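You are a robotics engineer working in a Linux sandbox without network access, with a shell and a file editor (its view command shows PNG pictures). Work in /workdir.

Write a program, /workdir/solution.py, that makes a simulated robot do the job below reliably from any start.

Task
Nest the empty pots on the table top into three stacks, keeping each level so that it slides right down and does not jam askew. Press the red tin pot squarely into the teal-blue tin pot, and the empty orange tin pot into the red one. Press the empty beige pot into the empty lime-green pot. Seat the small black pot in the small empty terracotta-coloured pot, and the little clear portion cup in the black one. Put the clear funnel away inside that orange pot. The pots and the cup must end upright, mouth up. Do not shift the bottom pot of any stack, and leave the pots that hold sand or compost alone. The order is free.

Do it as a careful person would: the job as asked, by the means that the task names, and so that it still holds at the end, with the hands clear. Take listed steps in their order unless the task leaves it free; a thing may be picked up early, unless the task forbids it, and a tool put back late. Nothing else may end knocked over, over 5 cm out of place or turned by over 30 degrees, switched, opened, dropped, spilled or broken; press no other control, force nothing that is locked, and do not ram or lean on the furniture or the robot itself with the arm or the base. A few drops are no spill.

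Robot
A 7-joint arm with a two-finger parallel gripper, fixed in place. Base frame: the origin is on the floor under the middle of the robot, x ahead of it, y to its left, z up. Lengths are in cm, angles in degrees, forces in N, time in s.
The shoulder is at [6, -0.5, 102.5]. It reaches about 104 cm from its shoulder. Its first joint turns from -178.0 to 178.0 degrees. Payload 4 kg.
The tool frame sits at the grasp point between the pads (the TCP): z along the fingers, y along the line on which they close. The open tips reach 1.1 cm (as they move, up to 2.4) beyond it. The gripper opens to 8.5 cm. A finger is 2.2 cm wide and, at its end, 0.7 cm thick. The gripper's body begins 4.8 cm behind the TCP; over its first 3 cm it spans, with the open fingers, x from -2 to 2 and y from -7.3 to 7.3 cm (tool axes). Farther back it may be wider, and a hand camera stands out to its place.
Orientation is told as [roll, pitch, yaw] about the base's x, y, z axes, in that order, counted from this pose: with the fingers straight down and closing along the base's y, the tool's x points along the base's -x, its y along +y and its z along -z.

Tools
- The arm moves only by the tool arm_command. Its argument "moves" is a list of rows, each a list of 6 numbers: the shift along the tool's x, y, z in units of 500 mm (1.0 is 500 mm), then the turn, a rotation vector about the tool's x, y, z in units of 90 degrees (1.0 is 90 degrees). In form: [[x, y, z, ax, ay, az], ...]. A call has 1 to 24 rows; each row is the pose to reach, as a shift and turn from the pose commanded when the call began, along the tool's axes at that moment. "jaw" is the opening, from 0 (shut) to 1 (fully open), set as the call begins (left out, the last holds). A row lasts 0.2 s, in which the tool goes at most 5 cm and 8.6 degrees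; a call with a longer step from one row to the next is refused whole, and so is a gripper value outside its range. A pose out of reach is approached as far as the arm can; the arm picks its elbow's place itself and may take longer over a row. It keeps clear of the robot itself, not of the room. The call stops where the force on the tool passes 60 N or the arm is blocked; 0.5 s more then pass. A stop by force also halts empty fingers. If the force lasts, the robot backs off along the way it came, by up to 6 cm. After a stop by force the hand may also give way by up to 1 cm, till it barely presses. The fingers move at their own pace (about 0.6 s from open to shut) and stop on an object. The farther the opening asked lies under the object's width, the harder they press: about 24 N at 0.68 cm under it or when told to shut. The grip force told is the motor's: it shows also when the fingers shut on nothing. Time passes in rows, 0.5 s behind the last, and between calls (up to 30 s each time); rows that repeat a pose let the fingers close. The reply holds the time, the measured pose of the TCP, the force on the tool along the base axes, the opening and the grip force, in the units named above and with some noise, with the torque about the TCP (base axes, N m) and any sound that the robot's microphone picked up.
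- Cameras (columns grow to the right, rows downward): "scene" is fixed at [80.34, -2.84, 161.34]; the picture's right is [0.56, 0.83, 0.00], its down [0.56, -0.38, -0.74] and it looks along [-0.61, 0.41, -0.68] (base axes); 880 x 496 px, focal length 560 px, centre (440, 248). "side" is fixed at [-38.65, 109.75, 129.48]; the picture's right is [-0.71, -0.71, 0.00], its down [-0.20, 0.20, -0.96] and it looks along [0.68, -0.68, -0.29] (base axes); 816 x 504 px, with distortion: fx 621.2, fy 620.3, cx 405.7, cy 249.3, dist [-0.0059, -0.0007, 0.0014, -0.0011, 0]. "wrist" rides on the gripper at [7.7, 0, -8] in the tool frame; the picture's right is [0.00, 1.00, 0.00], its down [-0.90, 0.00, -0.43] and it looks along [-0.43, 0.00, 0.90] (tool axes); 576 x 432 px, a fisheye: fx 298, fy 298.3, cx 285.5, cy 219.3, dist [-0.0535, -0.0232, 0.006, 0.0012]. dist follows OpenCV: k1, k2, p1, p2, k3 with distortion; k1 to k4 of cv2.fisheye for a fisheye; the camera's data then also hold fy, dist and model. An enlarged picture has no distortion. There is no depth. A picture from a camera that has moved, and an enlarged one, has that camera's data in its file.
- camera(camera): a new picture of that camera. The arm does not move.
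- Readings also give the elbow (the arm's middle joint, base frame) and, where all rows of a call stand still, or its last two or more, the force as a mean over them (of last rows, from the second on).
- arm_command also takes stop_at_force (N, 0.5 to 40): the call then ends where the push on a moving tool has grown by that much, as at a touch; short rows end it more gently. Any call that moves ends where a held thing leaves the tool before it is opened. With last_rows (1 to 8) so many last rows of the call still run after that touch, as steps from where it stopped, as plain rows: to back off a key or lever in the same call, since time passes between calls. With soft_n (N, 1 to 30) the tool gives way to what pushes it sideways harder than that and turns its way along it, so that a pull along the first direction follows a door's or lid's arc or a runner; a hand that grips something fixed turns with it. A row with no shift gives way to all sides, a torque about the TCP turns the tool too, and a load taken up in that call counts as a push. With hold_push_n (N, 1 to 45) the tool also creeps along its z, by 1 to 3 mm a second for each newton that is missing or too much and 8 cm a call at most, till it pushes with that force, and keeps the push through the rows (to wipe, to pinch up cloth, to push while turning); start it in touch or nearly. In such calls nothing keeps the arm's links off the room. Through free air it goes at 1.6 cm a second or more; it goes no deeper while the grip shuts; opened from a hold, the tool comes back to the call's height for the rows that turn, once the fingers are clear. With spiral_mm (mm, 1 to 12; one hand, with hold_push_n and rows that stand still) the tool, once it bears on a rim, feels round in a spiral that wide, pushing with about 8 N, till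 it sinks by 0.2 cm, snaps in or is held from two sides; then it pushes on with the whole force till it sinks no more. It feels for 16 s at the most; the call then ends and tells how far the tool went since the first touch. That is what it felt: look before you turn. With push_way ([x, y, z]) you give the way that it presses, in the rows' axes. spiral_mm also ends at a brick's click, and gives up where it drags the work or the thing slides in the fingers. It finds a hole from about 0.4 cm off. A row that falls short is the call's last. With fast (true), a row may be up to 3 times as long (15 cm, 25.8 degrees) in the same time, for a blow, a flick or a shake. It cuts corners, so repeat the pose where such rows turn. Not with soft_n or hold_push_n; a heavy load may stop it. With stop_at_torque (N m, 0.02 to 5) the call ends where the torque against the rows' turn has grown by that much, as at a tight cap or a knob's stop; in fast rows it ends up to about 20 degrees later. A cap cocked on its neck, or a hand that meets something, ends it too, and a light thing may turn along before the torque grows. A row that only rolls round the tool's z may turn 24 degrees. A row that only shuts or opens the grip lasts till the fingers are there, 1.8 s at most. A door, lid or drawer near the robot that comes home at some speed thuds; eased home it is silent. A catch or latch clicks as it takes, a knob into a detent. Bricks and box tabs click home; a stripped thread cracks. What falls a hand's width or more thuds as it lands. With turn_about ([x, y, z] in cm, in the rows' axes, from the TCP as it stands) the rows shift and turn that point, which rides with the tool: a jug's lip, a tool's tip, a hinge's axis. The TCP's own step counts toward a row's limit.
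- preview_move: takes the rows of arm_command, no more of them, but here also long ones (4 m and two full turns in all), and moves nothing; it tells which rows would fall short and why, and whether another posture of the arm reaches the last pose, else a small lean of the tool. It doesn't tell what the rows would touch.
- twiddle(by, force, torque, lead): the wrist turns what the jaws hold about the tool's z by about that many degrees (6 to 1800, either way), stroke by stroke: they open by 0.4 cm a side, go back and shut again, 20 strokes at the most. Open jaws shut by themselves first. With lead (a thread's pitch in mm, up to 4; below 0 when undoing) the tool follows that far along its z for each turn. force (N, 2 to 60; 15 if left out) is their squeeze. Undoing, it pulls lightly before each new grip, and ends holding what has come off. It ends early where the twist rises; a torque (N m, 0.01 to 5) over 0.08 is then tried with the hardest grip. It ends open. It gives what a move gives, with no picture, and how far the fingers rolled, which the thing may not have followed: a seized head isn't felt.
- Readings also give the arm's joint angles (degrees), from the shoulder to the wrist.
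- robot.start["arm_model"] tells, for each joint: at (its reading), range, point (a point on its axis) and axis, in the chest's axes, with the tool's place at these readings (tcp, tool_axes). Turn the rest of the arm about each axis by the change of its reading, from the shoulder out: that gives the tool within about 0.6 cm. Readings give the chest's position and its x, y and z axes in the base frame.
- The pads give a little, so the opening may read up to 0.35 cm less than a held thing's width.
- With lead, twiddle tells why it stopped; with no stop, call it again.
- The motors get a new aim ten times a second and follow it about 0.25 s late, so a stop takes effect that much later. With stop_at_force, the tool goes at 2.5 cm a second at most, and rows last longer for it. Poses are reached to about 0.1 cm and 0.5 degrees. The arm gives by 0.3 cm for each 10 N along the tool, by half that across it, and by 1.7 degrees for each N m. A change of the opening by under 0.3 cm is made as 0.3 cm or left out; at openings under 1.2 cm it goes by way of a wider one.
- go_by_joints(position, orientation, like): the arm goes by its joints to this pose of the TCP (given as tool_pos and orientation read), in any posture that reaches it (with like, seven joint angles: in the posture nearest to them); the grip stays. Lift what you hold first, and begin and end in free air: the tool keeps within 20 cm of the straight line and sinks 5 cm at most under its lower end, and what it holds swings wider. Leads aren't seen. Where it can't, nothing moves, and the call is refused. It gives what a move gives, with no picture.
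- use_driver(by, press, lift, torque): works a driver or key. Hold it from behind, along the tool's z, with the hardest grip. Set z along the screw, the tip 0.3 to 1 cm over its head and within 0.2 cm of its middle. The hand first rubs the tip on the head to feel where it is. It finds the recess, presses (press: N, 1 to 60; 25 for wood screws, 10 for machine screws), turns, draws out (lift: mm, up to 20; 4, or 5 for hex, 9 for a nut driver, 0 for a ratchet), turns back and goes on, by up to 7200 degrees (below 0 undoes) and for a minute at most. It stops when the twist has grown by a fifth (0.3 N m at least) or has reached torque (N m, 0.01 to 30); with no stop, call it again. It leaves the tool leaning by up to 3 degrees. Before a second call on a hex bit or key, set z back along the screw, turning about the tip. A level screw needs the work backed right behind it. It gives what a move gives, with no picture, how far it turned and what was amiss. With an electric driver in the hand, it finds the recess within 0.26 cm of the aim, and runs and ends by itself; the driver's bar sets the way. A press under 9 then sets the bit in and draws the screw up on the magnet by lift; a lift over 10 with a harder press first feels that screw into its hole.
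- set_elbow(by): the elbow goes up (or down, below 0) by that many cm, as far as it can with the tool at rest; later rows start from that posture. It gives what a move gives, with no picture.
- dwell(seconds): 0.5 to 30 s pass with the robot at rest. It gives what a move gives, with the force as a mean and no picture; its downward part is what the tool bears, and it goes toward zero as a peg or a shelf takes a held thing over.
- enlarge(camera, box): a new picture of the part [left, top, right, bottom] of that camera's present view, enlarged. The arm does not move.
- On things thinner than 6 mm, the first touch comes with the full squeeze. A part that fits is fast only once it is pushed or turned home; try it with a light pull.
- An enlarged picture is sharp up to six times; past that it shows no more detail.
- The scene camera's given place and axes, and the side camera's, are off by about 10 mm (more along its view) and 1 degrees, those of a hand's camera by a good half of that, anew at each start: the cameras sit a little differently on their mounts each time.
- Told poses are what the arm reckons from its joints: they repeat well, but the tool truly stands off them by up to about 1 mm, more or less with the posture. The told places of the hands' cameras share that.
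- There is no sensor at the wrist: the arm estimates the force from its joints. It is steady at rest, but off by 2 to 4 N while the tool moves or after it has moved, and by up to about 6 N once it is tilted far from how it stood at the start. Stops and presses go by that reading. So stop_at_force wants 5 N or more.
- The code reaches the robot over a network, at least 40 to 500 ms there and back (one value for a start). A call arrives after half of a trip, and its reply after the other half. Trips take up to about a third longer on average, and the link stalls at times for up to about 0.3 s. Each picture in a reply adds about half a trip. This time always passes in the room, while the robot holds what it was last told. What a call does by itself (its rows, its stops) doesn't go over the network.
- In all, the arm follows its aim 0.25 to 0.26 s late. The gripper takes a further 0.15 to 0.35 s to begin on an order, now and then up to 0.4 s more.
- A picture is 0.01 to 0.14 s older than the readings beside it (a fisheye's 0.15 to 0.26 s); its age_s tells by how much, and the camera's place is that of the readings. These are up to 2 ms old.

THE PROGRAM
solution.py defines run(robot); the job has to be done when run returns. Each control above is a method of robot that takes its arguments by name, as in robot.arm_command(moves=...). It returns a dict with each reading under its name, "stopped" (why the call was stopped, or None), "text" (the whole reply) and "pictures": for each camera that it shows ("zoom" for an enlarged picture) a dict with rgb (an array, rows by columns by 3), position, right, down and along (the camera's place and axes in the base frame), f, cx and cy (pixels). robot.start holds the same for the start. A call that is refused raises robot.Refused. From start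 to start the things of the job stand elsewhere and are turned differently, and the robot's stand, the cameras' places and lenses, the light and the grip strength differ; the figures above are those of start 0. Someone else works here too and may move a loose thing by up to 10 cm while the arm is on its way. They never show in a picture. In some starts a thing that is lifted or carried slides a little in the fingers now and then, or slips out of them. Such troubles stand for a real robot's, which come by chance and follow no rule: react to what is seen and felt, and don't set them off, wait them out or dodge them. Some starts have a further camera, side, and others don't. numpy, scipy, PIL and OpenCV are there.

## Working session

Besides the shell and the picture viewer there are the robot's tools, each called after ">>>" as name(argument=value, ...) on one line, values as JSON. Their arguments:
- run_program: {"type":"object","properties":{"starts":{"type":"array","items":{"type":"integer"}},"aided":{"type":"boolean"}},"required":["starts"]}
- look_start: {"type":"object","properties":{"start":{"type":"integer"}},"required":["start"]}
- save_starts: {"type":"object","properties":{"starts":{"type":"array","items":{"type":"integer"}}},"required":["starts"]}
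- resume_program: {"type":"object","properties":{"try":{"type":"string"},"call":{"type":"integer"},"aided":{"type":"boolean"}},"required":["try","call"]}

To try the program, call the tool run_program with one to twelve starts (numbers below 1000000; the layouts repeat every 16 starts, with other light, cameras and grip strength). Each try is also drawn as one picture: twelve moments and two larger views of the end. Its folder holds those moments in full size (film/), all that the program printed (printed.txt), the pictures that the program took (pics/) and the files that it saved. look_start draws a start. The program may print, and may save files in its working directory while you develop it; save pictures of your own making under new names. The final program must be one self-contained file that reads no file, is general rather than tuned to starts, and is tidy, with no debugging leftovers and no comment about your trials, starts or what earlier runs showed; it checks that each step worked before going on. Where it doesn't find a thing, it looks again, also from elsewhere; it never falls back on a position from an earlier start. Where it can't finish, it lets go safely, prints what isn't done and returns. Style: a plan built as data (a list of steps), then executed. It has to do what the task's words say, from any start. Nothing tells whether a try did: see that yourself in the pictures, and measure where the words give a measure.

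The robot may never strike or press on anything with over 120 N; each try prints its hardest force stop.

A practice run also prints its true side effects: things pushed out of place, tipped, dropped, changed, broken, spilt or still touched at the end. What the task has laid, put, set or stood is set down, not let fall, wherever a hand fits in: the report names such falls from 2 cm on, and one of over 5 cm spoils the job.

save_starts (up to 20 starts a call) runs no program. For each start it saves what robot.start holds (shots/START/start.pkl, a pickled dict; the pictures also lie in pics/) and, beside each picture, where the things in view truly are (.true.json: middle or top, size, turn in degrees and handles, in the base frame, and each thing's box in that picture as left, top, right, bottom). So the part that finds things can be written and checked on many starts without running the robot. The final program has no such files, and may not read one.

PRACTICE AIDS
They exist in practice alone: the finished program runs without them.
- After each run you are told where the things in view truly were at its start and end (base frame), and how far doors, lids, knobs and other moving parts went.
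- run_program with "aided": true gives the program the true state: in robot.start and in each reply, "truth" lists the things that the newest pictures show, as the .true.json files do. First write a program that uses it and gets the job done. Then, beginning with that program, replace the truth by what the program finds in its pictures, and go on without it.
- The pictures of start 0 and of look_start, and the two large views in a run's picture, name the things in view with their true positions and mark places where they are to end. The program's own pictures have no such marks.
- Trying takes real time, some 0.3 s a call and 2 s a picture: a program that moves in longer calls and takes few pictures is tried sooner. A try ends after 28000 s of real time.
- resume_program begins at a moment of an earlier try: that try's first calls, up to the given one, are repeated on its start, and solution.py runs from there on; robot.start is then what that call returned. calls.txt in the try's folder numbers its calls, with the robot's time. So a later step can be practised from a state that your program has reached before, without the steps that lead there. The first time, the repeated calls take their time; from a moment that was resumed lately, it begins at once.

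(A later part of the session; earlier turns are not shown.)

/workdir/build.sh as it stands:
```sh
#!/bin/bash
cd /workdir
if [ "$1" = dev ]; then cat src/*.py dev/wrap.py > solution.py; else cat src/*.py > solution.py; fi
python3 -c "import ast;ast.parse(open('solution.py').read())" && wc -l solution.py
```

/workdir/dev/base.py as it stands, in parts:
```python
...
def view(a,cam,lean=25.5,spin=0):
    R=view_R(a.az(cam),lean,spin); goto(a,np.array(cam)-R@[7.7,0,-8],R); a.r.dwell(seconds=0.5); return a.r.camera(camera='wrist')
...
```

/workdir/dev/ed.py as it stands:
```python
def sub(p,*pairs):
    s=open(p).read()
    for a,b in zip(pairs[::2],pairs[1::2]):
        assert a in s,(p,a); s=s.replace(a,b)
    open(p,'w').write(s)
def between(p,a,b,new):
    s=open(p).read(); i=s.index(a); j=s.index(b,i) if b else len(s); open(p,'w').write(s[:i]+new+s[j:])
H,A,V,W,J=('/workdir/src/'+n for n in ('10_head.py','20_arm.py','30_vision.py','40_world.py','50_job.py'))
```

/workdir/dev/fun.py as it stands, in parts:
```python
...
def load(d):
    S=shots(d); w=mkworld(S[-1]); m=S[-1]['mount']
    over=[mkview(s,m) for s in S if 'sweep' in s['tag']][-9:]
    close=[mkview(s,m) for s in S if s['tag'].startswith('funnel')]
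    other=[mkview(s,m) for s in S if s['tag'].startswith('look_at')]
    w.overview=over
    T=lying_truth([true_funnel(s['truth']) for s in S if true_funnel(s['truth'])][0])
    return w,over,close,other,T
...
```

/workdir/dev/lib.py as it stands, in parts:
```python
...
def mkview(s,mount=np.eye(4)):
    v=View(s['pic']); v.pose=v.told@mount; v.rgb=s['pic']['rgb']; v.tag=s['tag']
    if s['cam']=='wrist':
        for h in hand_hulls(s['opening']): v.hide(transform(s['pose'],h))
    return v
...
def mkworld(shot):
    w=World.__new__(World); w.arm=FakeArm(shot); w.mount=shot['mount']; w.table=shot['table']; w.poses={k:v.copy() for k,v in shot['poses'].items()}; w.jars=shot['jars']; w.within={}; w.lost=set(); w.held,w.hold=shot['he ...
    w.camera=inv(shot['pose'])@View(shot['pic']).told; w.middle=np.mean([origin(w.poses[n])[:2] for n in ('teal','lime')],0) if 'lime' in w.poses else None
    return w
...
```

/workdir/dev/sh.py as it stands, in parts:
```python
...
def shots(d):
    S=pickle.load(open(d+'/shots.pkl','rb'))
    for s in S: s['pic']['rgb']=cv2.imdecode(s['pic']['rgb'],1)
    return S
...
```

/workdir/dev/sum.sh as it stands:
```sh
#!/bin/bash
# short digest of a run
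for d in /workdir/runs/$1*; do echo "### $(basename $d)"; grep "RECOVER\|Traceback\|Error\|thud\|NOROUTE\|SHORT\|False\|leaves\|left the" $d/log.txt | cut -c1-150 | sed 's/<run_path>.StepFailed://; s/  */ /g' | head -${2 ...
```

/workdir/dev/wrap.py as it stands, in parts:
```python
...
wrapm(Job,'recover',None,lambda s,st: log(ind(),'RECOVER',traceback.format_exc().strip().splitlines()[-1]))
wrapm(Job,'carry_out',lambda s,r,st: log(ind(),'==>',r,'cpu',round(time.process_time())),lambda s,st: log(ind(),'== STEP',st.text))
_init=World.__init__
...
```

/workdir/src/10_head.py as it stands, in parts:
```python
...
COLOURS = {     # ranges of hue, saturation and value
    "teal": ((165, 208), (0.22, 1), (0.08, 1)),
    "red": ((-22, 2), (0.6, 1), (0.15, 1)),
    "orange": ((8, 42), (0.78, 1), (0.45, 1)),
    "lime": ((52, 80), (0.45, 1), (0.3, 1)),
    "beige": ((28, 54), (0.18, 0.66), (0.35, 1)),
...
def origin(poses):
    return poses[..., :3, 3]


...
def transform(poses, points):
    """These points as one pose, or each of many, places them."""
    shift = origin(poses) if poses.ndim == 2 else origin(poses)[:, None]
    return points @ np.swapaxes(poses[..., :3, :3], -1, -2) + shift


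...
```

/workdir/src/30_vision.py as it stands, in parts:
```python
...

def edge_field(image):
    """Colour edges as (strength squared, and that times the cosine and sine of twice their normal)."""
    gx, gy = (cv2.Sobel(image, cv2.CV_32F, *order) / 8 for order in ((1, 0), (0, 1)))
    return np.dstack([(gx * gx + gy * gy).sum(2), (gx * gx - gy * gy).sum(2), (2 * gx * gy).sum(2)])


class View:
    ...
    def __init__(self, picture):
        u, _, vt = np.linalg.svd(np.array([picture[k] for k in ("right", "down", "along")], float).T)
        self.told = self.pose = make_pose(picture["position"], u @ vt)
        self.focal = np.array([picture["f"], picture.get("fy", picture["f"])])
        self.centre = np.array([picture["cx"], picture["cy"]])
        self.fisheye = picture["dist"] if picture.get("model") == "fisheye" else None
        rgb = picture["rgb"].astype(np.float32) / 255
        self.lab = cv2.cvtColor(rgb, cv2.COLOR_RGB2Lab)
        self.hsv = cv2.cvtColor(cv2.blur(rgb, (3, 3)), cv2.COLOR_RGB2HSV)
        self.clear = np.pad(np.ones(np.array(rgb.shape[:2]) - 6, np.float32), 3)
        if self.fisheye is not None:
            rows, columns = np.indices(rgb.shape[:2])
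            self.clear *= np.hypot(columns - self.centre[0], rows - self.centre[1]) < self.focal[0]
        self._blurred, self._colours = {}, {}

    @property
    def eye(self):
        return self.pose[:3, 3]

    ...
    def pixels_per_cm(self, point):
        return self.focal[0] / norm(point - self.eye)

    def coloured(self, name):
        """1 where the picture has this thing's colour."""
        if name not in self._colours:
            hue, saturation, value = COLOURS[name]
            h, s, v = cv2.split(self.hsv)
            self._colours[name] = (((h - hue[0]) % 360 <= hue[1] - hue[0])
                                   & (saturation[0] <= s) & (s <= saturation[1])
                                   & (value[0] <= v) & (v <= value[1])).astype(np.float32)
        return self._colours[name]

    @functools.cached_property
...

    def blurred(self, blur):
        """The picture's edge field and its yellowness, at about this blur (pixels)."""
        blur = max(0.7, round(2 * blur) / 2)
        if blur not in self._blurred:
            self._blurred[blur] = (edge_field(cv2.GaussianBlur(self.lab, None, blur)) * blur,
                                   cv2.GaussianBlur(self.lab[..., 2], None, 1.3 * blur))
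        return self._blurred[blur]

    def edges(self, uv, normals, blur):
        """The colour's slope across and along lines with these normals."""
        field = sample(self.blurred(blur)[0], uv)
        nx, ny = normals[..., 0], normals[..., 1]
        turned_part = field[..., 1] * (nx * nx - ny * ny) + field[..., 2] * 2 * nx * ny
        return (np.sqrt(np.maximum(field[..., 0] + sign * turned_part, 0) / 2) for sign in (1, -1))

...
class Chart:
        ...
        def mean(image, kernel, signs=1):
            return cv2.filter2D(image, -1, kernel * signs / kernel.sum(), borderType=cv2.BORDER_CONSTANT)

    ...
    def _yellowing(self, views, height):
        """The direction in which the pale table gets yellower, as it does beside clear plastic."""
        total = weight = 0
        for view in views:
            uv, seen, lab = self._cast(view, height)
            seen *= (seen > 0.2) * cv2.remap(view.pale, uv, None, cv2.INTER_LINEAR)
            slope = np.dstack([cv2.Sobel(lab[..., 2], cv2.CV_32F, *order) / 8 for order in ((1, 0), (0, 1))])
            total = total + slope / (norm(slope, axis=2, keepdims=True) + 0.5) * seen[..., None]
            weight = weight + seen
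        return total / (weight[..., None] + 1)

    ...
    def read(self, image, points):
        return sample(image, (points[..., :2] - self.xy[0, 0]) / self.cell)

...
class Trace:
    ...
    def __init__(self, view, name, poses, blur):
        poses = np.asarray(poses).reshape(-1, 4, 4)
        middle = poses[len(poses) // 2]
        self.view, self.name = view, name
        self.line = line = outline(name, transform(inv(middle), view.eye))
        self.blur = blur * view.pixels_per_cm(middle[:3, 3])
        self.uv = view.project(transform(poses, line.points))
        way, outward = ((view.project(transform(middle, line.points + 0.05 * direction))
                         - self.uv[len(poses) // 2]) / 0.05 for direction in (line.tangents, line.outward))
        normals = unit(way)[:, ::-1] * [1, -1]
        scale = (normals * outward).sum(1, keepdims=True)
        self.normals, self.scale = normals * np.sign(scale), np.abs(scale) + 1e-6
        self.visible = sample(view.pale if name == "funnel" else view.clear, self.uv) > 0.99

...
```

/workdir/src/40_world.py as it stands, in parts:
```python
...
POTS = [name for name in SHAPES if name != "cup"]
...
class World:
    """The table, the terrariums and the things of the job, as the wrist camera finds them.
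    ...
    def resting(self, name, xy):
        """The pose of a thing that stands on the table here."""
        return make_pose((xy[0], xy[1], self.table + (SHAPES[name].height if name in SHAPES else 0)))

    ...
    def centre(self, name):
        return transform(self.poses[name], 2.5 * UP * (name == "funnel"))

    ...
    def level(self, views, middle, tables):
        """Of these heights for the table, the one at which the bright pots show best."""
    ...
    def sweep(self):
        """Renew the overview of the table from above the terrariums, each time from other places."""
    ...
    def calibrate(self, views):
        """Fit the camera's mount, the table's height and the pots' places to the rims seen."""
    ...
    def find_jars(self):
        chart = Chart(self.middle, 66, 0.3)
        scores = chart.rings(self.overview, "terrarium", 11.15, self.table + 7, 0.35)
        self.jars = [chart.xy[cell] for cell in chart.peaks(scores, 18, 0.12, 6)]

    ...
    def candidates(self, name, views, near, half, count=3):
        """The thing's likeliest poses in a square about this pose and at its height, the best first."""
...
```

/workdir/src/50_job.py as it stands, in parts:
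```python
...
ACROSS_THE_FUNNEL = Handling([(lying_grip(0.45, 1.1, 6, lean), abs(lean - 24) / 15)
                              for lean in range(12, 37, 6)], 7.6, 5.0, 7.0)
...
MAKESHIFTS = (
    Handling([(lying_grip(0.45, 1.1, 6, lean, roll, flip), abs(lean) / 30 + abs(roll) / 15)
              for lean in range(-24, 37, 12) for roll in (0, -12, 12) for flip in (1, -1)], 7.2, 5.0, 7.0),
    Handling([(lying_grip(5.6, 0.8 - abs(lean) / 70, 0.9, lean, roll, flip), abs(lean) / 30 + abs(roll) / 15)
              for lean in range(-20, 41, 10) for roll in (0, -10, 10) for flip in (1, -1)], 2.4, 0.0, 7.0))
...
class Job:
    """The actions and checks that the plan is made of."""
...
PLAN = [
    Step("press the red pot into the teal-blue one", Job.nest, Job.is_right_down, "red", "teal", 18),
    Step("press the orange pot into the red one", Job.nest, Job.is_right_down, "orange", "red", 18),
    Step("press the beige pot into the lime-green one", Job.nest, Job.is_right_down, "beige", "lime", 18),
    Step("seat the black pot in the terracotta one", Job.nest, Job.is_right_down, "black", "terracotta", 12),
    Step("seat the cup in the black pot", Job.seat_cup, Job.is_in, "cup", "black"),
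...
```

View /workdir/v/a.png

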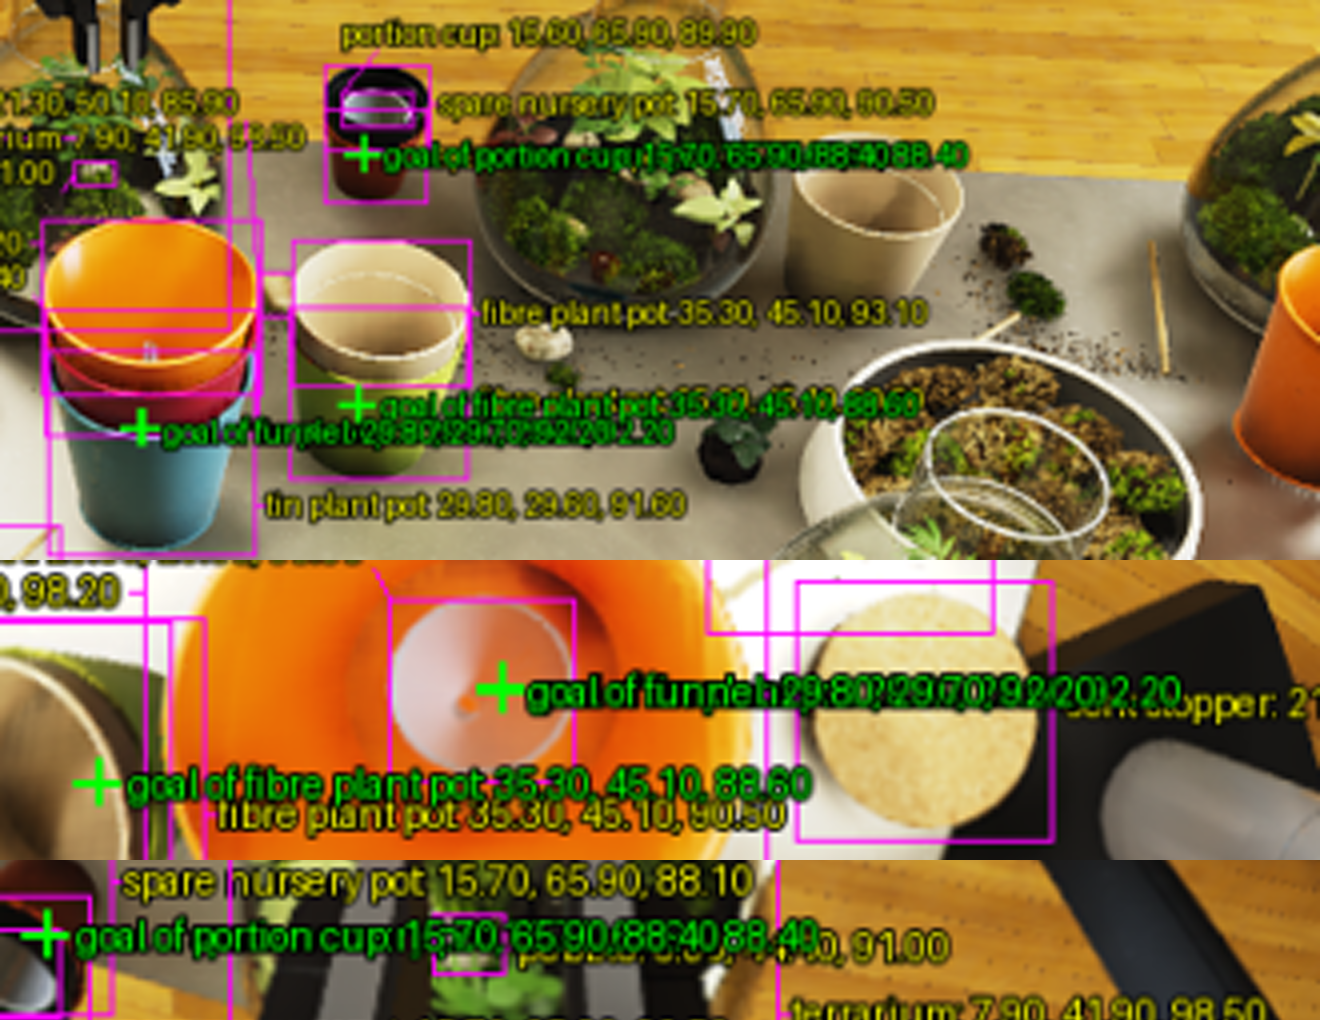

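```bash
cd /workdir && grep -l "left the tool" runs/*/log.txt; grep -h -B3 -A14 "!! arm_command.*left the tool" runs/027_start55/log.txt | cut -c1-170 | sed 's/  */ /g'; for f in $(grep -l "left the tool" runs/*/log.txt); do grep -h -B1 "!! .*left the tool" $f | cut -c1-140| sed 's/  */ /g'; done; dev/sum.sh 027
```

```text
runs/005_start0/log.txt
runs/027_start55/log.txt
### 027_start34
 293.8 #27 NOROUTE [31.27, 30.49, 118.18] [-0.33, 0.23, -0.92] [19.71, 37.84, 117.05] [0.46, -0.27, -0.85] [10.79, 7.18] [5.16, 2.6]
 589.7 #57 track funnel 1 False [0.16] [24.14, 52.95, 88.02] err [-0.05, 0.1, 0.12] tilt 109.0/71
 623.0 #60 track funnel 1 False [0.15] [24.09, 53.07, 88.02] err [-0.14, 0.17, 0.12] tilt 109.0/71
 687.0 #63 track funnel 1 False [0.11] [47.75, 30.19, 85.13] err [-0.05, -0.01, 0.13] tilt 0.0/180
 706.5 #66 track funnel 1 False [0.0] [47.71, 30.06, 85.17] err [-0.09, -0.02, 0.17] tilt 1.6/180
### 027_start45
 607.4 #60 track funnel 1 False [0.11] [46.35, 27.44, 85.12] err [-0.05, -0.16, 0.12] tilt 0.0/180
 625.2 #63 track funnel 1 False [0.08] [46.38, 27.51, 85.12] err [-0.02, -0.09, 0.12] tilt 0.0/180
### 027_start48
 103.4 #14 NOROUTE [38.54, 11.8, 108.65] [-0.09, 0.71, -0.7] [25.87, 25.57, 107.42] [0.76, -0.17, -0.63] [9.32, 9.12] [3.27, 0.9]
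 562.2 #61 track funnel 1 False [0.1] [42.68, 42.39, 85.08] err [-0.02, -0.01, 0.08] tilt 0.0/180
 573.3 #63 track funnel 2 False [0.15, 0.15, 0.05, 0.05] [42.68, 42.39, 85.08] err [-0.02, -0.01, 0.08] tilt 0.0/180
 594.6 #65 track funnel 1 False [0.14] [42.65, 42.37, 85.08] err [-0.05, -0.03, 0.08] tilt 0.0/180
### 027_start50
 276.8 #27 NOROUTE [31.57, 30.02, 118.1] [-0.33, 0.22, -0.92] [19.99, 37.35, 117.01] [0.46, -0.27, -0.85] [10.72, 7.32] [5.16, 2.55]
 606.2 #60 track funnel 1 False [0.06] [49.2, 31.11, 85.13] err [0.1, -0.09, 0.13] tilt 0.0/180
 626.9 #63 track funnel 1 False [0.11] [49.17, 31.15, 85.13] err [0.07, -0.05, 0.13] tilt 0.0/180
### 027_start52
 536.7 #60 track funnel 1 False [0.11] [43.27, 33.94, 85.02] err [0.17, -0.26, 0.02] tilt 0.0/180
 550.7 #63 track funnel 1 False [0.09] [43.25, 33.96, 85.02] err [0.15, -0.24, 0.02] tilt 0.0/180
### 027_start55
 277.6 #30 SHORT [1.79, 0.14] goal [50.86, 45.52, 103.41] x [-0.99, -0.17, 0.0] z [-0.03, 0.13, -0.99] room [3.76] j [32.4, 48.5, -29.7, 42.7, 15.
 277.6 #30 RECOVER the move was stopped: stopped in row 6: the held thing left the tool; the commanded pose is now the meas
 292.0 #32 within beige False [0.46, 0.1] rise -0.4 off 15.56 err [-0.3, 0.45, 0.14] tilt 0.0/0
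 597.5 #65 track funnel 1 False [0.12] [39.72, 10.28, 85.14] err [0.02, 0.08, 0.14] tilt 0.0/180
 611.2 #68 track funnel 1 False [0.08] [39.7, 10.3, 85.14] err [0.0, 0.1, 0.14] tilt 0.0/180
```

>>> run_program(starts=[56,57,58,59,60,61,62,63,65,67,69,70], aided=true)

```text
start 56: the simulator could not run this start; take another

start 57: the program ran to its end; ended at 758 s after 304 calls; force stops 0; side effects: none; picture: runs/028_start57/film.png
truly, at the start (base frame, cm): tin plant pot middle [54.5, 38.4, 91.7], turned -25.0 degrees; tin plant pot middle [33.2, 33.2, 91.6], turned 135.0 degrees; tin plant pot middle [47.5, 17.5, 91.6], turned -37.0 degrees; fibre plant pot middle [53.4, 54.7, 90.3], turned 135.0 degrees; fibre plant pot middle [38.9, 48.8, 90.5], turned 135.0 degrees; spare nursery pot middle [68.6, 36.1, 88.1], turned 135.0 degrees; spare nursery pot middle [20.0, 68.4, 88.1], turned 133.0 degrees; portion cup middle [14.8, 61.5, 87.1], turned 135.0 degrees; funnel middle [28.0, 54.7, 86.6], turned 100.0 degrees; planting stick middle [32.4, 19.1, 85.2], turned 99.0 degrees; cork stopper middle [24.8, 19.1, 87.2], turned -175.0 degrees
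truly, at the end (base frame, cm): tin plant pot middle [33.3, 33.3, 95.4], turned -47.0 degrees; tin plant pot middle [33.2, 33.2, 91.6], turned 135.0 degrees; tin plant pot middle [33.3, 33.3, 98.3], turned -37.0 degrees; fibre plant pot middle [39.0, 48.8, 92.6], turned 64.0 degrees; fibre plant pot middle [39.0, 48.8, 90.5], turned 141.0 degrees; spare nursery pot middle [20.0, 68.4, 90.2], turned 164.0 degrees; spare nursery pot middle [19.9, 68.4, 88.1], turned 133.0 degrees; portion cup middle [20.0, 68.4, 89.6], turned 19.0 degrees; funnel middle [33.3, 33.3, 96.1], turned -64.0 degrees; pebble middle [19.5, 45.2, 90.9], turned -57.0 degrees; cork stopper middle [24.8, 19.1, 87.2], turned -175.0 degrees; cork stopper middle [14.4, 27.9, 87.2], turned 135.0 degrees; terrarium middle [11.4, 45.4, 98.5], turned 135.0 degrees; pebble middle [10.4, 48.0, 91.0], turned -176.0 degrees; planting stick middle [32.4, 19.1, 85.2], turned 99.0 degrees; pebble middle [24.8, 53.6, 85.9], turned 173.0 degrees
All steps are done.

start 58: the program ran to its end; ended at 873 s after 313 calls; force stops 0; side effects: none; picture: runs/028_start58/film.png
truly, at the start (base frame, cm): tin plant pot middle [47.5, 38.4, 91.7], turned -25.0 degrees; tin plant pot middle [26.2, 33.2, 91.6], turned 135.0 degrees; tin plant pot middle [42.2, 16.1, 91.6], turned -148.0 degrees; fibre plant pot middle [46.4, 54.7, 90.3], turned 135.0 degrees; fibre plant pot middle [31.8, 48.8, 90.5], turned 135.0 degrees; spare nursery pot middle [61.9, 32.8, 88.1], turned -129.0 degrees; spare nursery pot middle [13.9, 68.4, 88.1], turned 77.0 degrees; portion cup middle [7.8, 61.5, 87.1], turned 135.0 degrees; funnel middle [20.9, 54.7, 86.6], turned 100.0 degrees; planting stick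 middle [25.3, 19.1, 85.2], turned 99.0 degrees; cork stopper middle [17.8, 19.1, 87.2], turned -175.0 degrees; cork stopper middle [7.3, 27.9, 87.2], turned 135.0 degrees
truly, at the end (base frame, cm): tin plant pot middle [26.4, 33.3, 95.4], turned 55.0 degrees; tin plant pot middle [26.3, 33.3, 91.6], turned 135.0 degrees; tin plant pot middle [26.4, 33.3, 97.7], turned -126.0 degrees; fibre plant pot middle [31.9, 48.7, 93.3], turned 49.0 degrees; fibre plant pot middle [31.8, 48.7, 90.5], turned 135.0 degrees; spare nursery pot middle [13.7, 68.7, 90.4], turned -66.0 degrees; spare nursery pot middle [13.7, 68.7, 88.1], turned 77.0 degrees; portion cup middle [13.6, 68.7, 89.8], turned -26.0 degrees; funnel middle [26.5, 33.4, 95.4], turned -85.0 degrees; pebble middle [12.5, 45.2, 90.9], turned -57.0 degrees; cork stopper middle [17.8, 19.1, 87.2], turned -175.0 degrees; cork stopper middle [7.3, 27.9, 87.2], turned 135.0 degrees; terrarium middle [4.3, 45.4, 98.5], turned 135.0 degrees; pebble middle [3.3, 48.0, 91.0], turned -176.0 degrees; planting stick middle [25.3, 19.1, 85.2], turned 99.0 degrees; pebble middle [17.7, 53.6, 85.9], turned 173.0 degrees
All steps are done.

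start 59: the program ran to its end; ended at 919 s after 308 calls; force stops 0; side effects: none; picture: runs/028_start59/film.png
truly, at the start (base frame, cm): tin plant pot middle [51.0, 34.8, 91.7], turned -25.0 degrees; tin plant pot middle [29.7, 29.7, 91.6], turned 135.0 degrees; tin plant pot middle [43.3, 12.9, 91.6], turned -8.0 degrees; fibre plant pot middle [49.9, 51.1, 90.3], turned 135.0 degrees; fibre plant pot middle [35.4, 45.3, 90.5], turned 135.0 degrees; spare nursery pot middle [65.1, 32.5, 88.1], turned 135.0 degrees; spare nursery pot middle [18.4, 63.6, 88.1], turned 135.0 degrees; portion cup middle [11.3, 58.0, 87.1], turned 135.0 degrees; funnel middle [24.4, 51.2, 86.6], turned 100.0 degrees; pebble middle [16.0, 41.7, 90.9], turned -57.0 degrees; cork stopper middle [21.3, 15.6, 87.2], turned -175.0 degrees; planting stick middle [28.9, 15.6, 85.2], turned 99.0 degrees; cork stopper middle [10.8, 24.4, 87.2], turned 135.0 degrees; terrarium middle [7.9, 41.9, 98.5], turned 135.0 degrees; pebble middle [6.9, 44.4, 91.0], turned -176.0 degrees; pebble middle [21.3, 50.1, 85.9], turned 173.0 degrees
truly, at the end (base frame, cm): tin plant pot middle [29.9, 29.5, 95.5], turned -12.0 degrees; tin plant pot middle [29.9, 29.5, 91.6], turned 135.0 degrees; tin plant pot middle [29.9, 29.6, 98.4], turned 1.0 degrees; fibre plant pot middle [35.5, 45.3, 93.0], turned -153.0 degrees; fibre plant pot middle [35.6, 45.3, 90.5], turned 135.0 degrees; spare nursery pot middle [18.4, 63.8, 90.5], turned -176.0 degrees; spare nursery pot middle [18.4, 63.8, 88.1], turned 134.0 degrees; portion cup middle [17.9, 64.0, 89.9], turned -110.0 degrees; funnel middle [30.0, 29.5, 96.2], turned -68.0 degrees; pebble middle [16.0, 41.7, 90.9],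 turned -57.0 degrees; terrarium middle [7.9, 41.9, 98.5], turned 135.0 degrees; cork stopper middle [21.3, 15.6, 87.2], turned -175.0 degrees; cork stopper middle [10.8, 24.4, 87.2], turned 135.0 degrees; pebble middle [6.9, 44.4, 91.0], turned -176.0 degrees; planting stick middle [28.9, 15.6, 85.2], turned 99.0 degrees; pebble middle [21.3, 50.1, 85.9], turned 173.0 degrees
All steps are done.

start 60: the simulator could not run this start; take another

start 61: the simulator could not run this start; take another

start 62: the simulator could not run this start; take another

start 63: the program ran to its end; ended at 795 s after 299 calls; force stops 0; side effects: none; picture: runs/028_start63/film.png
truly, at the start (base frame, cm): tin plant pot middle [60.7, -1.4, 91.7], turned -70.0 degrees; tin plant pot middle [42.0, 10.0, 91.6], turned 90.0 degrees; tin plant pot middle [39.3, -10.3, 91.6], turned 105.0 degrees; fibre plant pot middle [71.4, 10.9, 90.3], turned 90.0 degrees; fibre plant pot middle [57.0, 17.0, 90.5], turned 90.0 degrees; spare nursery pot middle [64.1, -15.9, 88.1], turned 98.0 degrees; spare nursery pot middle [58.0, 42.0, 88.1], turned 90.0 degrees; portion cup middle [49.0, 43.0, 87.1], turned 90.0 degrees; funnel middle [53.5, 28.9, 86.6], turned 55.0 degrees; cork stopper middle [26.1, 6.0, 87.2], turned 140.0 degrees; pebble middle [40.8, 28.2, 90.9], turned -102.0 degrees; planting stick middle [31.4, 0.6, 85.2], turned 54.0 degrees; cork stopper middle [24.9, 19.6, 87.2], turned 90.0 degrees; terrarium middle [35.2, 34.1, 98.5], turned 90.0 degrees; pebble middle [36.3, 36.6, 91.0], turned 139.0 degrees; pebble middle [50.4, 30.4, 85.9], turned 128.0 degrees
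truly, at the end (base frame, cm): tin plant pot middle [42.2, 9.7, 95.4], turned 15.0 degrees; tin plant pot middle [42.2, 9.8, 91.6], turned 90.0 degrees; tin plant pot middle [42.2, 9.7, 98.4], turned 80.0 degrees; fibre plant pot middle [57.0, 17.1, 93.3], turned 127.0 degrees; fibre plant pot middle [57.0, 17.0, 90.5], turned 90.0 degrees; spare nursery pot middle [58.0, 42.2, 90.5], turned 135.0 degrees; spare nursery pot middle [58.0, 42.2, 88.1], turned 89.0 degrees; portion cup middle [57.9, 42.2, 89.9], turned -105.0 degrees; funnel middle [42.7, 9.6, 96.1], turned 43.0 degrees; pebble middle [40.8, 28.2, 90.9], turned -102.0 degrees; cork stopper middle [26.1, 6.0, 87.2], turned 140.0 degrees; terrarium middle [35.2, 34.1, 98.5], turned 90.0 degrees; cork stopper middle [24.9, 19.6, 87.2], turned 90.0 degrees; pebble middle [36.3, 36.6, 91.0], turned 139.0 degrees; planting stick middle [31.4, 0.6, 85.2], turned 54.0 degrees; pebble middle [50.4, 30.4, 85.9], turned 128.0 degrees
All steps are done.

start 65: the program ran to its end; ended at 856 s after 309 calls; force stops 0; side effects: none; picture: runs/028_start65/film.png
truly, at the start (base frame, cm): tin plant pot middle [47.5, 38.4, 91.7], turned -25.0 degrees; tin plant pot middle [26.2, 33.2, 91.6], turned 135.0 degrees; tin plant pot middle [37.2, 21.2, 91.6], turned -132.0 degrees; fibre plant pot middle [46.4, 54.7, 90.3], turned 135.0 degrees; fibre plant pot middle [31.8, 48.8, 90.5], turned 135.0 degrees; spare nursery pot middle [61.9, 32.0, 88.1], turned -69.0 degrees; spare nursery pot middle [14.8, 67.2, 88.1], turned 135.0 degrees; portion cup middle [7.8, 61.5, 87.1], turned 135.0 degrees; funnel middle [20.9, 54.7, 86.6], turned 100.0 degrees; planting stick middle [25.3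, 19.1, 85.2], turned 99.0 degrees; cork stopper middle [17.8, 19.1, 87.2], turned -175.0 degrees
truly, at the end (base frame, cm): tin plant pot middle [26.5, 33.2, 95.4], turned 65.0 degrees; tin plant pot middle [26.5, 33.2, 91.6], turned 137.0 degrees; tin plant pot middle [26.5, 33.3, 97.7], turned -112.0 degrees; fibre plant pot middle [32.0, 48.9, 92.8], turned -152.0 degrees; fibre plant pot middle [32.0, 48.9, 90.5], turned 134.0 degrees; spare nursery pot middle [14.7, 67.3, 90.3], turned -21.0 degrees; spare nursery pot middle [14.7, 67.3, 88.1], turned 133.0 degrees; portion cup middle [14.8, 67.2, 89.7], turned -44.0 degrees; funnel middle [26.6, 33.2, 95.5], turned -41.0 degrees; pebble middle [12.5, 45.2, 90.9], turned -57.0 degrees; cork stopper middle [17.8, 19.1, 87.2], turned -175.0 degrees; cork stopper middle [7.3, 27.9, 87.2], turned 135.0 degrees; terrarium middle [4.3, 45.4, 98.5], turned 135.0 degrees; pebble middle [3.3, 48.0, 91.0], turned -176.0 degrees; planting stick middle [25.3, 19.1, 85.2], turned 99.0 degrees; pebble middle [17.7, 53.6, 85.9], turned 173.0 degrees
All steps are done.

start 67: the simulator could not run this start; take another

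start 69: the program ran to its end; ended at 811 s after 306 calls; force stops 0; side effects: none; picture: runs/028_start69/film.png
truly, at the start (base frame, cm): tin plant pot middle [43.9, 41.9, 91.7], turned -25.0 degrees; tin plant pot middle [22.6, 36.8, 91.6], turned 135.0 degrees; tin plant pot middle [36.1, 23.3, 91.6], turned 135.0 degrees; fibre plant pot middle [42.8, 58.2, 90.3], turned 135.0 degrees; fibre plant pot middle [28.3, 52.3, 90.5], turned 135.0 degrees; spare nursery pot middle [55.6, 32.3, 88.1], turned 50.0 degrees; spare nursery pot middle [11.3, 70.7, 88.1], turned 135.0 degrees; portion cup middle [4.2, 65.1, 87.1], turned 135.0 degrees; funnel middle [17.4, 58.2, 86.6], turned 100.0 degrees; pebble middle [8.9, 48.8, 90.9], turned -57.0 degrees; terrarium middle [0.8, 48.9, 98.5], turned 135.0 degrees; cork stopper middle [3.8, 31.5, 87.2], turned 135.0 degrees; pebble middle [-0.2, 51.5, 91.0], turned -176.0 degrees; cork stopper middle [14.2, 22.7, 87.2], turned -175.0 degrees; planting stick middle [21.8, 22.6, 85.2], turned 99.0 degrees; pebble middle [14.2, 57.1, 85.9], turned 173.0 degrees
truly, at the end (base frame, cm): tin plant pot middle [22.8, 36.8, 95.5], turned 48.0 degrees; tin plant pot middle [22.8, 36.8, 91.6], turned 134.0 degrees; tin plant pot middle [22.7, 36.8, 98.4], turned 167.0 degrees; fibre plant pot middle [28.2, 52.3, 93.0], turned 63.0 degrees; fibre plant pot middle [28.1, 52.3, 90.5], turned 136.0 degrees; spare nursery pot middle [11.3, 70.8, 90.2], turned 138.0 degrees; spare nursery pot middle [11.3, 70.8, 88.1], turned 136.0 degrees; portion cup middle [11.2, 70.5, 89.6], turned 1.0 degrees; funnel middle [22.9, 36.9, 96.1], turned -66.0 degrees; cork stopper middle [14.2, 22.7, 87.2], turned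 -175.0 degrees; planting stick middle [21.8, 22.6, 85.2], turned 99.0 degrees; pebble middle [8.9, 48.8, 90.9], turned -57.0 degrees; cork stopper middle [3.8, 31.5, 87.2], turned 135.0 degrees; terrarium middle [0.8, 48.9, 98.5], turned 135.0 degrees; pebble middle [-0.2, 51.5, 91.0], turned -176.0 degrees
All steps are done.

start 70: the simulator could not run this start; take another
```

```bash
cd /workdir; ls -d runs/028*; ls runs/028_start56 2>/dev/null; free -g; dev/sum.sh 028 | grep -v "track funnel 1"; grep -h "==>" runs/028_start59/log.txt
```

```text
runs/028_start56
runs/028_start57
runs/028_start58
runs/028_start59
runs/028_start60
runs/028_start61
runs/028_start62
runs/028_start63
runs/028_start65
runs/028_start67
runs/028_start69
runs/028_start70
joints.txt
log.txt
pics
printed.txt
solution.py
               total        used        free      shared  buff/cache   available
Mem:               3           0           3           0           0           3
Swap:              0           0           0
### 028_start56
### 028_start57
 208.7 #18 track red 1 False [0.03, 0.08] [54.5, 38.29, 98.51] err [0.4, 8.79, 0.11] tilt 0.0/0
### 028_start58
 394.1 #29 NOROUTE [31.44, 30.26, 118.12] [-0.33, 0.23, -0.92] [19.88, 37.69, 117.05] [0.46, -0.27, -0.85] [10.75, 7.33] [5.26, 2.57]
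### 028_start59
 149.0 #14 NOROUTE [32.78, 19.08, 106.95] [0.69, -0.4, -0.6] [26.19, 36.79, 111.03] [0.26, -0.46, -0.85] [7.36, 6.7] [1.99, 2.38]
 149.0 #14 NOROUTE [32.78, 19.08, 106.95] [0.69, -0.4, -0.6] [26.73, 34.64, 112.15] [0.23, -0.33, -0.92] [7.36, 6.73] [1.99, 6.21]
 149.0 #14 NOROUTE [32.78, 19.08, 106.95] [0.69, -0.4, -0.6] [24.98, 38.02, 109.82] [0.34, -0.54, -0.77] [7.36, 4.4] [1.99, 0.78]
### 028_start60
### 028_start61
### 028_start62
### 028_start63
 87.1 #13 NOROUTE [30.86, -18.9, 107.2] [0.53, 0.57, -0.62] [35.85, 1.05, 107.28] [0.23, -0.74, -0.63] [9.06, 9.09] [4.98, 1.39]
 106.9 #15 NOROUTE [41.93, 14.13, 112.59] [-0.0, -0.32, -0.95] [30.01, 16.78, 104.01] [0.79, -0.45, -0.42] [7.83, 2.77] [5.69, 3.68]
### 028_start65
 363.2 #28 NOROUTE [31.67, 29.99, 118.41] [-0.33, 0.23, -0.92] [19.73, 37.58, 117.35] [0.46, -0.27, -0.85] [11.05, 7.47] [4.87, 2.51]
### 028_start67
### 028_start69
### 028_start70
 323.8 #22   ==> True cpu 128
 423.5 #28   ==> True cpu 132
 524.4 #34   ==> True cpu 138
 614.9 #40   ==> True cpu 143
 686.8 #45   ==> True cpu 148
 916.2 #65   ==> True cpu 167
```

```bash
cd /workdir && for s in 56 60 61 62 67 70; do echo "# $s"; wc -l runs/028_start$s/log.txt; tail -2 runs/028_start$s/log.txt | cut -c1-140; cat runs/028_start$s/printed.txt; ls runs/028_start$s/pics | wc -l; ls -l --time-style=full-iso runs/028_start$s/log.txt | cut -c30-70; done; grep -h "cpu" runs/027_start45/log.txt; dmesg 2>/dev/null | tail -5; nproc
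```

```text
# 56
5 runs/028_start56/log.txt
  59.8 #10   calibrate 9 table 85.31 mount [0.12, -0.17, -0.18] [0.41, -0.13, -0.31]
  59.8 #10   jars [[8.02, 48.96], [33.82, 80.76], [74.62, 55.86], [67.42, 77.76]]
28
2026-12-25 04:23:41.296884388 +0000 runs/
# 60
2 runs/028_start60/log.txt
  14.8 #1     level 0.7300000190734863 84.51 [32.53, 44.43]
  14.8 #1     sweep
28
026-12-25 04:08:07.824926309 +0000 runs/0
# 61
5 runs/028_start61/log.txt
  54.5 #10   calibrate 9 table 85.2 mount [-0.02, -0.25, 1.45] [0.5, -0.12, -0.12]
  54.5 #10   jars [[7.6, 41.94], [34.0, 73.44], [74.8, 48.84], [67.6, 70.74]]
40
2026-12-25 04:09:08.588923580 +0000 runs/
# 62
5 runs/028_start62/log.txt
  63.7 #10   calibrate 9 table 85.3 mount [0.54, 0.19, -1.26] [-0.51, -0.56, -0.05]
  63.7 #10   jars [[8.16, 41.83], [33.96, 73.63], [74.76, 48.43], [67.56, 70.33]]
36
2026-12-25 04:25:36.880879197 +0000 runs/
# 67
6 runs/028_start67/log.txt
  73.9 #11   calibrate 9 table 85.18 mount [0.58, 0.36, -0.34] [0.01, -0.67, 0.25]
  73.9 #11   jars [[4.09, 45.39], [30.19, 77.19], [71.29, 52.29], [64.09, 74.19]]
42
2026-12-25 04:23:08.224885873 +0000 runs/
# 70
5 runs/028_start70/log.txt
  53.2 #10   calibrate 9 table 85.26 mount [-0.02, 0.02, 0.13] [-0.3, 0.31, 0.49]
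  53.2 #10   jars [[7.9, 41.73], [33.7, 73.53], [74.5, 48.93], [67.3, 70.53]]
28
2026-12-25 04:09:02.700923845 +0000 runs/
 202.0 #22   ==> True cpu 31
 280.8 #28   ==> True cpu 35
 359.1 #34   ==> True cpu 39
 430.4 #40   ==> True cpu 43
 485.8 #45   ==> True cpu 45
 665.1 #65   ==> True cpu 55
2
```

```bash
cd /workdir && cat > dev/mem.py <<'E'
import resource,pickle
exec(open('/workdir/dev/lib.py').read())
S=[s for s in shots('runs/027_start45')[:17]]
rss=lambda: resource.getrusage(0).ru_maxrss//1024
print('loaded',rss()); t=time.process_time()
w=mkworld(S[-1]); w.mount=np.eye(4); w.overview=[mkview(s) for s in S[2:11]]; print('views',rss())
w.level(w.overview,w.middle,w.table+np.arange(-3,3.1)); print('level',rss(),time.process_time()-t)
for n in POTS: list(w.candidates(n,w.overview,w.resting(n,w.middle),55,1))
print('cand',rss(),time.process_time()-t)
w.calibrate(w.overview); print('cal',rss(),time.process_time()-t); w.find_jars()
w.calibrate(w.overview+[mkview(s,w.mount) for s in S[11:]]); print('cal2',rss(),time.process_time()-t,w.table)
next(w.candidates('funnel',w.overview,w.resting('funnel',w.middle),55)); print('funnel',rss(),time.process_time()-t)
E
python3 dev/mem.py
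python3 - <<'E'
exec(open('dev/ed.py').read())
sub(V,'''        self._blurred, self._colours = {}, {}
''','''        self._blurred = {}
''','''        if name not in self._colours:
            hue, saturation, value = COLOURS[name]
            h, s, v = cv2.split(self.hsv)
            self._colours[name] = (((h - hue[0]) % 360 <= hue[1] - hue[0])
                                   & (saturation[0] <= s) & (s <= saturation[1])
                                   & (value[0] <= v) & (v <= value[1])).astype(np.float32)
        return self._colours[name]
''','''        low, high = np.array(COLOURS[name], float).T
        inside = [cv2.inRange(self.hsv, low + (turn, 0, 0), high + (turn, 0, 0)) for turn in (0, 360)]
        return np.any(inside, 0).astype(np.float32)
''','''            self._blurred[blur] = (edge_field(cv2.GaussianBlur(self.lab, None, blur)) * blur,
                                   cv2.GaussianBlur(self.lab[..., 2], None, 1.3 * blur))
''','''            self._blurred = {blur: (edge_field(cv2.GaussianBlur(self.lab, None, blur)) * blur,
                                    cv2.GaussianBlur(self.lab[..., 2], None, 1.3 * blur))}
''','''    gx, gy = (cv2.Sobel(image, cv2.CV_32F, *order) / 8 for order in ((1, 0), (0, 1)))
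    return np.dstack([(gx * gx + gy * gy).sum(2), (gx * gx - gy * gy).sum(2), (2 * gx * gy).sum(2)])
''','''    gx, gy = slopes(image)
    xx, yy, xy = (cv2.transform(product, np.ones((1, 3))) for product in (gx * gx, gy * gy, gx * gy))
    return cv2.merge([xx + yy, xx - yy, 2 * xy])
''','''def edge_field(image):''','''def slopes(image):
    return [cv2.Sobel(image, cv2.CV_32F, *order, scale=1 / 8) for order in ((1, 0), (0, 1))]


def edge_field(image):''','''np.dstack([cv2.Sobel(lab[..., 2], cv2.CV_32F, *order) / 8 for order in ((1, 0), (0, 1))])''','np.dstack(slopes(lab[..., 2]))')
sub('dev/wrap.py',"'cpu',round(time.process_time()))","'cpu',round(time.process_time()),'MB',__import__('resource').getrusage(0).ru_maxrss//1024)")
E
python3 dev/mem.py
```

```text
loaded 142
views 193
level 217 6.153486471
cand 276 14.894746367
cal 362 19.579494101999998
cal2 518 25.706079824 85.12316650867534
funnel 518 29.928436014000003
loaded 143
views 194
level 194 6.297041448
cand 215 13.829318316
cal 240 20.011960793
cal2 308 28.182664172 85.12306874262568
funnel 327 32.380142355000004
```

```bash
cd /workdir && python3 - <<'E'
exec(open('dev/ed.py').read())
sub(V,'''        rgb = picture["rgb"].astype(np.float32) / 255
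        self.lab = cv2.cvtColor(rgb, cv2.COLOR_RGB2Lab)
        self.hsv = cv2.cvtColor(cv2.blur(rgb, (3, 3)), cv2.COLOR_RGB2HSV)
        self.clear = np.pad(np.ones(np.array(rgb.shape[:2]) - 6, np.float32), 3)
        if self.fisheye is not None:
            rows, columns = np.indices(rgb.shape[:2])
            self.clear *= np.hypot(columns - self.centre[0], rows - self.centre[1]) < self.focal[0]
        self._blurred = {}
''','''        self.rgb = picture["rgb"]
        self.lab = cv2.cvtColor(self.rgb / np.float32(255), cv2.COLOR_RGB2Lab)
        self.clear = np.pad(np.ones(np.array(self.rgb.shape[:2]) - 6, np.float32), 3)
        if self.fisheye is not None:
            rows, columns = np.indices(self.clear.shape)
            self.clear *= np.hypot(columns - self.centre[0], rows - self.centre[1]) < self.focal[0]
''','''        inside = [cv2.inRange(self.hsv, low''','''        hsv = cv2.cvtColor(cv2.blur(self.rgb / np.float32(255), (3, 3)), cv2.COLOR_RGB2HSV)
        inside = [cv2.inRange(hsv, low''')
between(V,'    def blurred(','    def edges(','''    @functools.lru_cache(10)
    def blurred(self, blur):
        """The picture's edge field and its yellowness, at this blur (pixels)."""
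        return (edge_field(cv2.GaussianBlur(self.lab, None, blur)) * blur,
                cv2.GaussianBlur(self.lab[..., 2], None, 1.3 * blur))

''')
sub(V,'self.blur = blur * view.pixels_per_cm(middle[:3, 3])','self.blur = max(0.7, round(2 * blur * view.pixels_per_cm(origin(middle))) / 2)')
E
python3 dev/mem.py
cat > dev/resume.py <<'E'

# ---- dev: begin at a later step with the world of an earlier try
def _survey(w):
    s=pickle.load(open(f'/workdir/runs/{DEV_RUN}/shots.pkl','rb'))[DEV_SHOT]
    w.mount,w.table,w.poses,w.jars=s['mount'],s['table'],dict(s['poses']),s['jars']
    w.middle=np.mean([origin(w.poses[n])[:2] for n in ('teal','lime')],0)+(7,0)
    w.poses.pop('funnel',None); w.sweep()
World.survey=_survey
PLAN[:]=PLAN[DEV_STEP:]
_fp=Job.funnel_picks
def _picks(s,h):
    poses,scores=_fp(s,h)
    if s.taken_at is None and any(h is x for x in (ACROSS_THE_FUNNEL,*MAKESHIFTS)[:DEV_FORCE]): scores=scores-np.inf
    return poses,scores
Job.funnel_picks=_picks
E
grep -n "STEP put the funnel" runs/027_start45/log.txt; grep -n " 48[0-9]\.[0-9]" runs/027_start45/calls.txt | cut -c1-120 | head; head -3 runs/027_start45/calls.txt | cut -c1-200
```

```text
loaded 143
views 164
level 167 7.090317343999999
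cand 189 15.043765824
cal 218 21.755395904
cal2 246 32.000024753 85.12306874262568
funnel 328 36.134174675
98: 485.8 #45    == STEP put the funnel away in the orange pot
220:220 480.2 s arm_command
221:221 484.6 s arm_command
222:222 485.8 s dwell
223:223 485.9 s camera
1 7.8 s go_by_joints
2 8.8 s arm_command
3 10.0 s dwell
```

```bash
cd /workdir && cat > dev/rb.sh <<'E'
#!/bin/bash
# dev/rb.sh RUN SHOT STEP FORCE
cd /workdir; ./build.sh dev; echo "DEV_RUN,DEV_SHOT,DEV_STEP,DEV_FORCE='$1',$2,$3,$4" >> solution.py; cat dev/resume.py >> solution.py
E
chmod +x dev/rb.sh; dev/rb.sh 027_start45 45 5 1
```

```text
1695 solution.py
```

>>> resume_program(try="runs/027_start45", call=223, aided=true)

```text
start 45: the program ran to its end; ended at 815 s after 170 calls; force stops 0; side effects: none; picture: runs/029_start45/film.png
truly, at the start (base frame, cm): tin plant pot middle [51.0, 34.8, 91.7], turned -25.0 degrees; tin plant pot middle [29.7, 29.7, 91.6], turned 135.0 degrees; tin plant pot middle [44.3, 13.8, 91.6], turned 66.0 degrees; fibre plant pot middle [49.9, 51.1, 90.3], turned 135.0 degrees; fibre plant pot middle [35.4, 45.3, 90.5], turned 135.0 degrees; spare nursery pot middle [64.1, 27.2, 88.1], turned -28.0 degrees; spare nursery pot middle [16.3, 65.3, 88.1], turned 54.0 degrees; portion cup middle [11.3, 58.0, 87.1], turned 135.0 degrees; funnel middle [24.4, 51.2, 86.6], turned 100.0 degrees; pebble middle [16.0, 41.7, 90.9], turned -57.0 degrees; planting stick middle [28.9, 15.6, 85.2], turned 99.0 degrees; cork stopper middle [21.3, 15.6, 87.2], turned -175.0 degrees; cork stopper middle [10.8, 24.4, 87.2], turned 135.0 degrees; planting stick middle [55.7, 39.2, 85.2], turned 105.0 degrees; pebble middle [21.3, 50.1, 85.9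], turned 173.0 degrees; terrarium middle [7.9, 41.9, 98.5], turned 135.0 degrees
truly, at the end (base frame, cm): tin plant pot middle [29.8, 29.6, 95.4], turned -13.0 degrees; tin plant pot middle [29.8, 29.6, 91.6], turned 135.0 degrees; tin plant pot middle [29.8, 29.6, 98.3], turned 75.0 degrees; fibre plant pot middle [35.5, 45.4, 92.9], turned -152.0 degrees; fibre plant pot middle [35.5, 45.4, 90.5], turned 135.0 degrees; spare nursery pot middle [16.2, 65.5, 90.2], turned 22.0 degrees; spare nursery pot middle [16.2, 65.5, 88.1], turned 53.0 degrees; portion cup middle [16.2, 65.5, 89.6], turned -95.0 degrees; funnel middle [29.7, 29.7, 96.1], turned -47.0 degrees; cork stopper middle [21.3, 15.6, 87.2], turned -175.0 degrees; planting stick middle [28.9, 15.6, 85.2], turned 99.0 degrees; pebble middle [16.0, 41.7, 90.9], turned -57.0 degrees; cork stopper middle [10.8, 24.4, 87.2], turned 135.0 degrees; terrarium middle [7.9, 41.9, 98.5], turned 135.0 degrees; pebble middle [6.9, 44.4, 91.0], turned -176.0 degrees; pebble middle [21.3, 50.1, 85.9], turned 173.0 degrees
All steps are done.
```

```bash
cd /workdir && cut -c1-150 runs/029*/log.txt | sed 's/  */ /g' | head -50
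```

```text
 0.0 #-1 sweep
 529.7 #8 == STEP put the funnel away in the orange pot
 529.7 #8 locate funnel
 548.1 #10 track funnel 2 True [0.28] [27.73, 49.32, 88.01] err [-0.03, -0.15, 0.11] tilt 109.0/71
 548.1 #10 sweep
 592.7 #19 pose to take it score 3.47 of 6 at [27.06, 49.66, 88.6] tilt 24.0
 600.7 #20 track funnel 1 True [0.26] [27.69, 49.34, 88.01] err [-0.07, -0.11, 0.11] tilt 109.0/71
 609.1 #20 grasp z 88.71 F [2.4, -0.8, 1.7] w 5.54 17.0 
 611.4 #20 take z 95.7 F [0.4, -1.2, 0.4] w 5.54 16.8 err [-0.07, -0.06, 0.1] tilt 109.1/71
 611.4 #20 pose to set it down score 17.96 of 380 at [52.39, 22.83, 88.6] tilt 24.0
 626.1 #20 lower z 88.6 F [2.4, -0.9, 1.1] w 5.54 12.6 err [-0.1, 0.04, 0.1] tilt 109.2/71
 628.0 #20 opened z 88.59 F [2.4, -0.9, 0.6] w 7.2 0.0 err [-0.1, 0.04, 0.09] tilt 109.2/71
 630.4 #20 locate funnel
 650.7 #22 track funnel 2 True [0.2, 0.2, 0.07, 0.06] [52.67, 22.07, 88.01] err [-0.12, 0.02, 0.1] tilt 109.2/71
 650.7 #22 sweep
 695.7 #31 pose to take it score 5.73 of 5 at [52.41, 22.78, 88.6] tilt 24.2
 701.6 #32 track funnel 1 True [0.29] [52.64, 22.07, 88.01] err [-0.13, 0.03, 0.1] tilt 109.2/71
 710.4 #32 grasp z 88.62 F [1.5, 0.0, 1.2] w 5.54 17.5 
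 712.7 #32 take z 95.61 F [0.4, -0.9, 1.1] w 5.54 16.7 err [-0.07, 0.01, 0.1] tilt 109.3/71
 712.7 #32 pose to set it down score 17.96 of 147 at [46.56, 26.78, 87.63] tilt 52.0
 725.2 #32 lower z 87.57 F [0.8, 0.8, 2.9] w 5.54 16.9 err [-0.0, -0.12, 0.06] tilt 32.9/148
 727.1 #32 opened z 87.56 F [0.8, 0.8, 2.9] w 7.6 0.1 err [-0.61, 1.48, 1.04] tilt 33.0/180
 731.6 #32 locate funnel
 748.6 #34 track funnel 2 True [0.33] [46.21, 27.52, 85.12] err [-0.09, -0.18, 0.12] tilt 0.0/180
 748.6 #34 pose to take it score 11.12 of 151 at [46.21, 27.52, 93.76] tilt 0.0
 754.9 #35 track funnel 1 False [0.11] [46.21, 27.52, 85.12] err [-0.09, -0.18, 0.12] tilt 0.0/180
 754.9 #35 locate funnel
 768.9 #37 track funnel 2 True [0.36] [46.22, 27.57, 85.12] err [-0.08, -0.13, 0.12] tilt 0.0/180
 768.9 #37 pose to take it score 11.12 of 151 at [46.22, 27.57, 93.76] tilt 0.0
 774.7 #38 track funnel 1 False [0.1] [46.22, 27.57, 85.12] err [-0.08, -0.13, 0.12] tilt 0.0/180
 782.1 #38 grasp z 93.79 F [0.4, 0.0, 0.9] w 0.86 21.7 
 784.4 #38 take z 100.78 F [1.1, -0.1, 0.5] w 0.86 22.0 err [0.06, -0.09, 0.14] tilt 0.3/180
 784.4 #38 pose to put it in score 5.39 of 33 at [29.77, 29.45, 100.7] tilt 0.0
 790.4 #39 track orange 1 True [0.64] [29.74, 29.5, 105.07] err [-0.08, -0.03, 0.17] tilt 0.7/0
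 791.9 #39 carry_to z 115.24 F [0.3, 0.8, 1.5] w 0.86 21.7 err [0.07, -0.13, 0.1] tilt 0.0/179
 804.3 #39 !! arm_command [0.0, 0.2, 2.1]
 804.3 #39 lower z 100.81 F [0.0, 0.2, 2.1] w 0.86 21.9 err [0.01, -0.12, 0.07] tilt 0.1/179
 806.2 #39 opened z 100.81 F [0.0, 0.2, 1.5] w 1.58 0.1 err [0.01, -0.12, 0.07] tilt 0.1/179
 813.4 #40 within funnel True [0.64] rise -13.0 off 0.0 err [0.04, -0.2, -0.03] tilt 0.0/179
 813.4 #40 ==> True cpu 25 MB 277
 813.4 #40 pose to withdraw score 5.14 of 33 at [31.9, 25.01, 121.12] tilt 0.0
```

```bash
cd /workdir && dev/rb.sh 027_start45 45 5 2
```

```text
1695 solution.py
```

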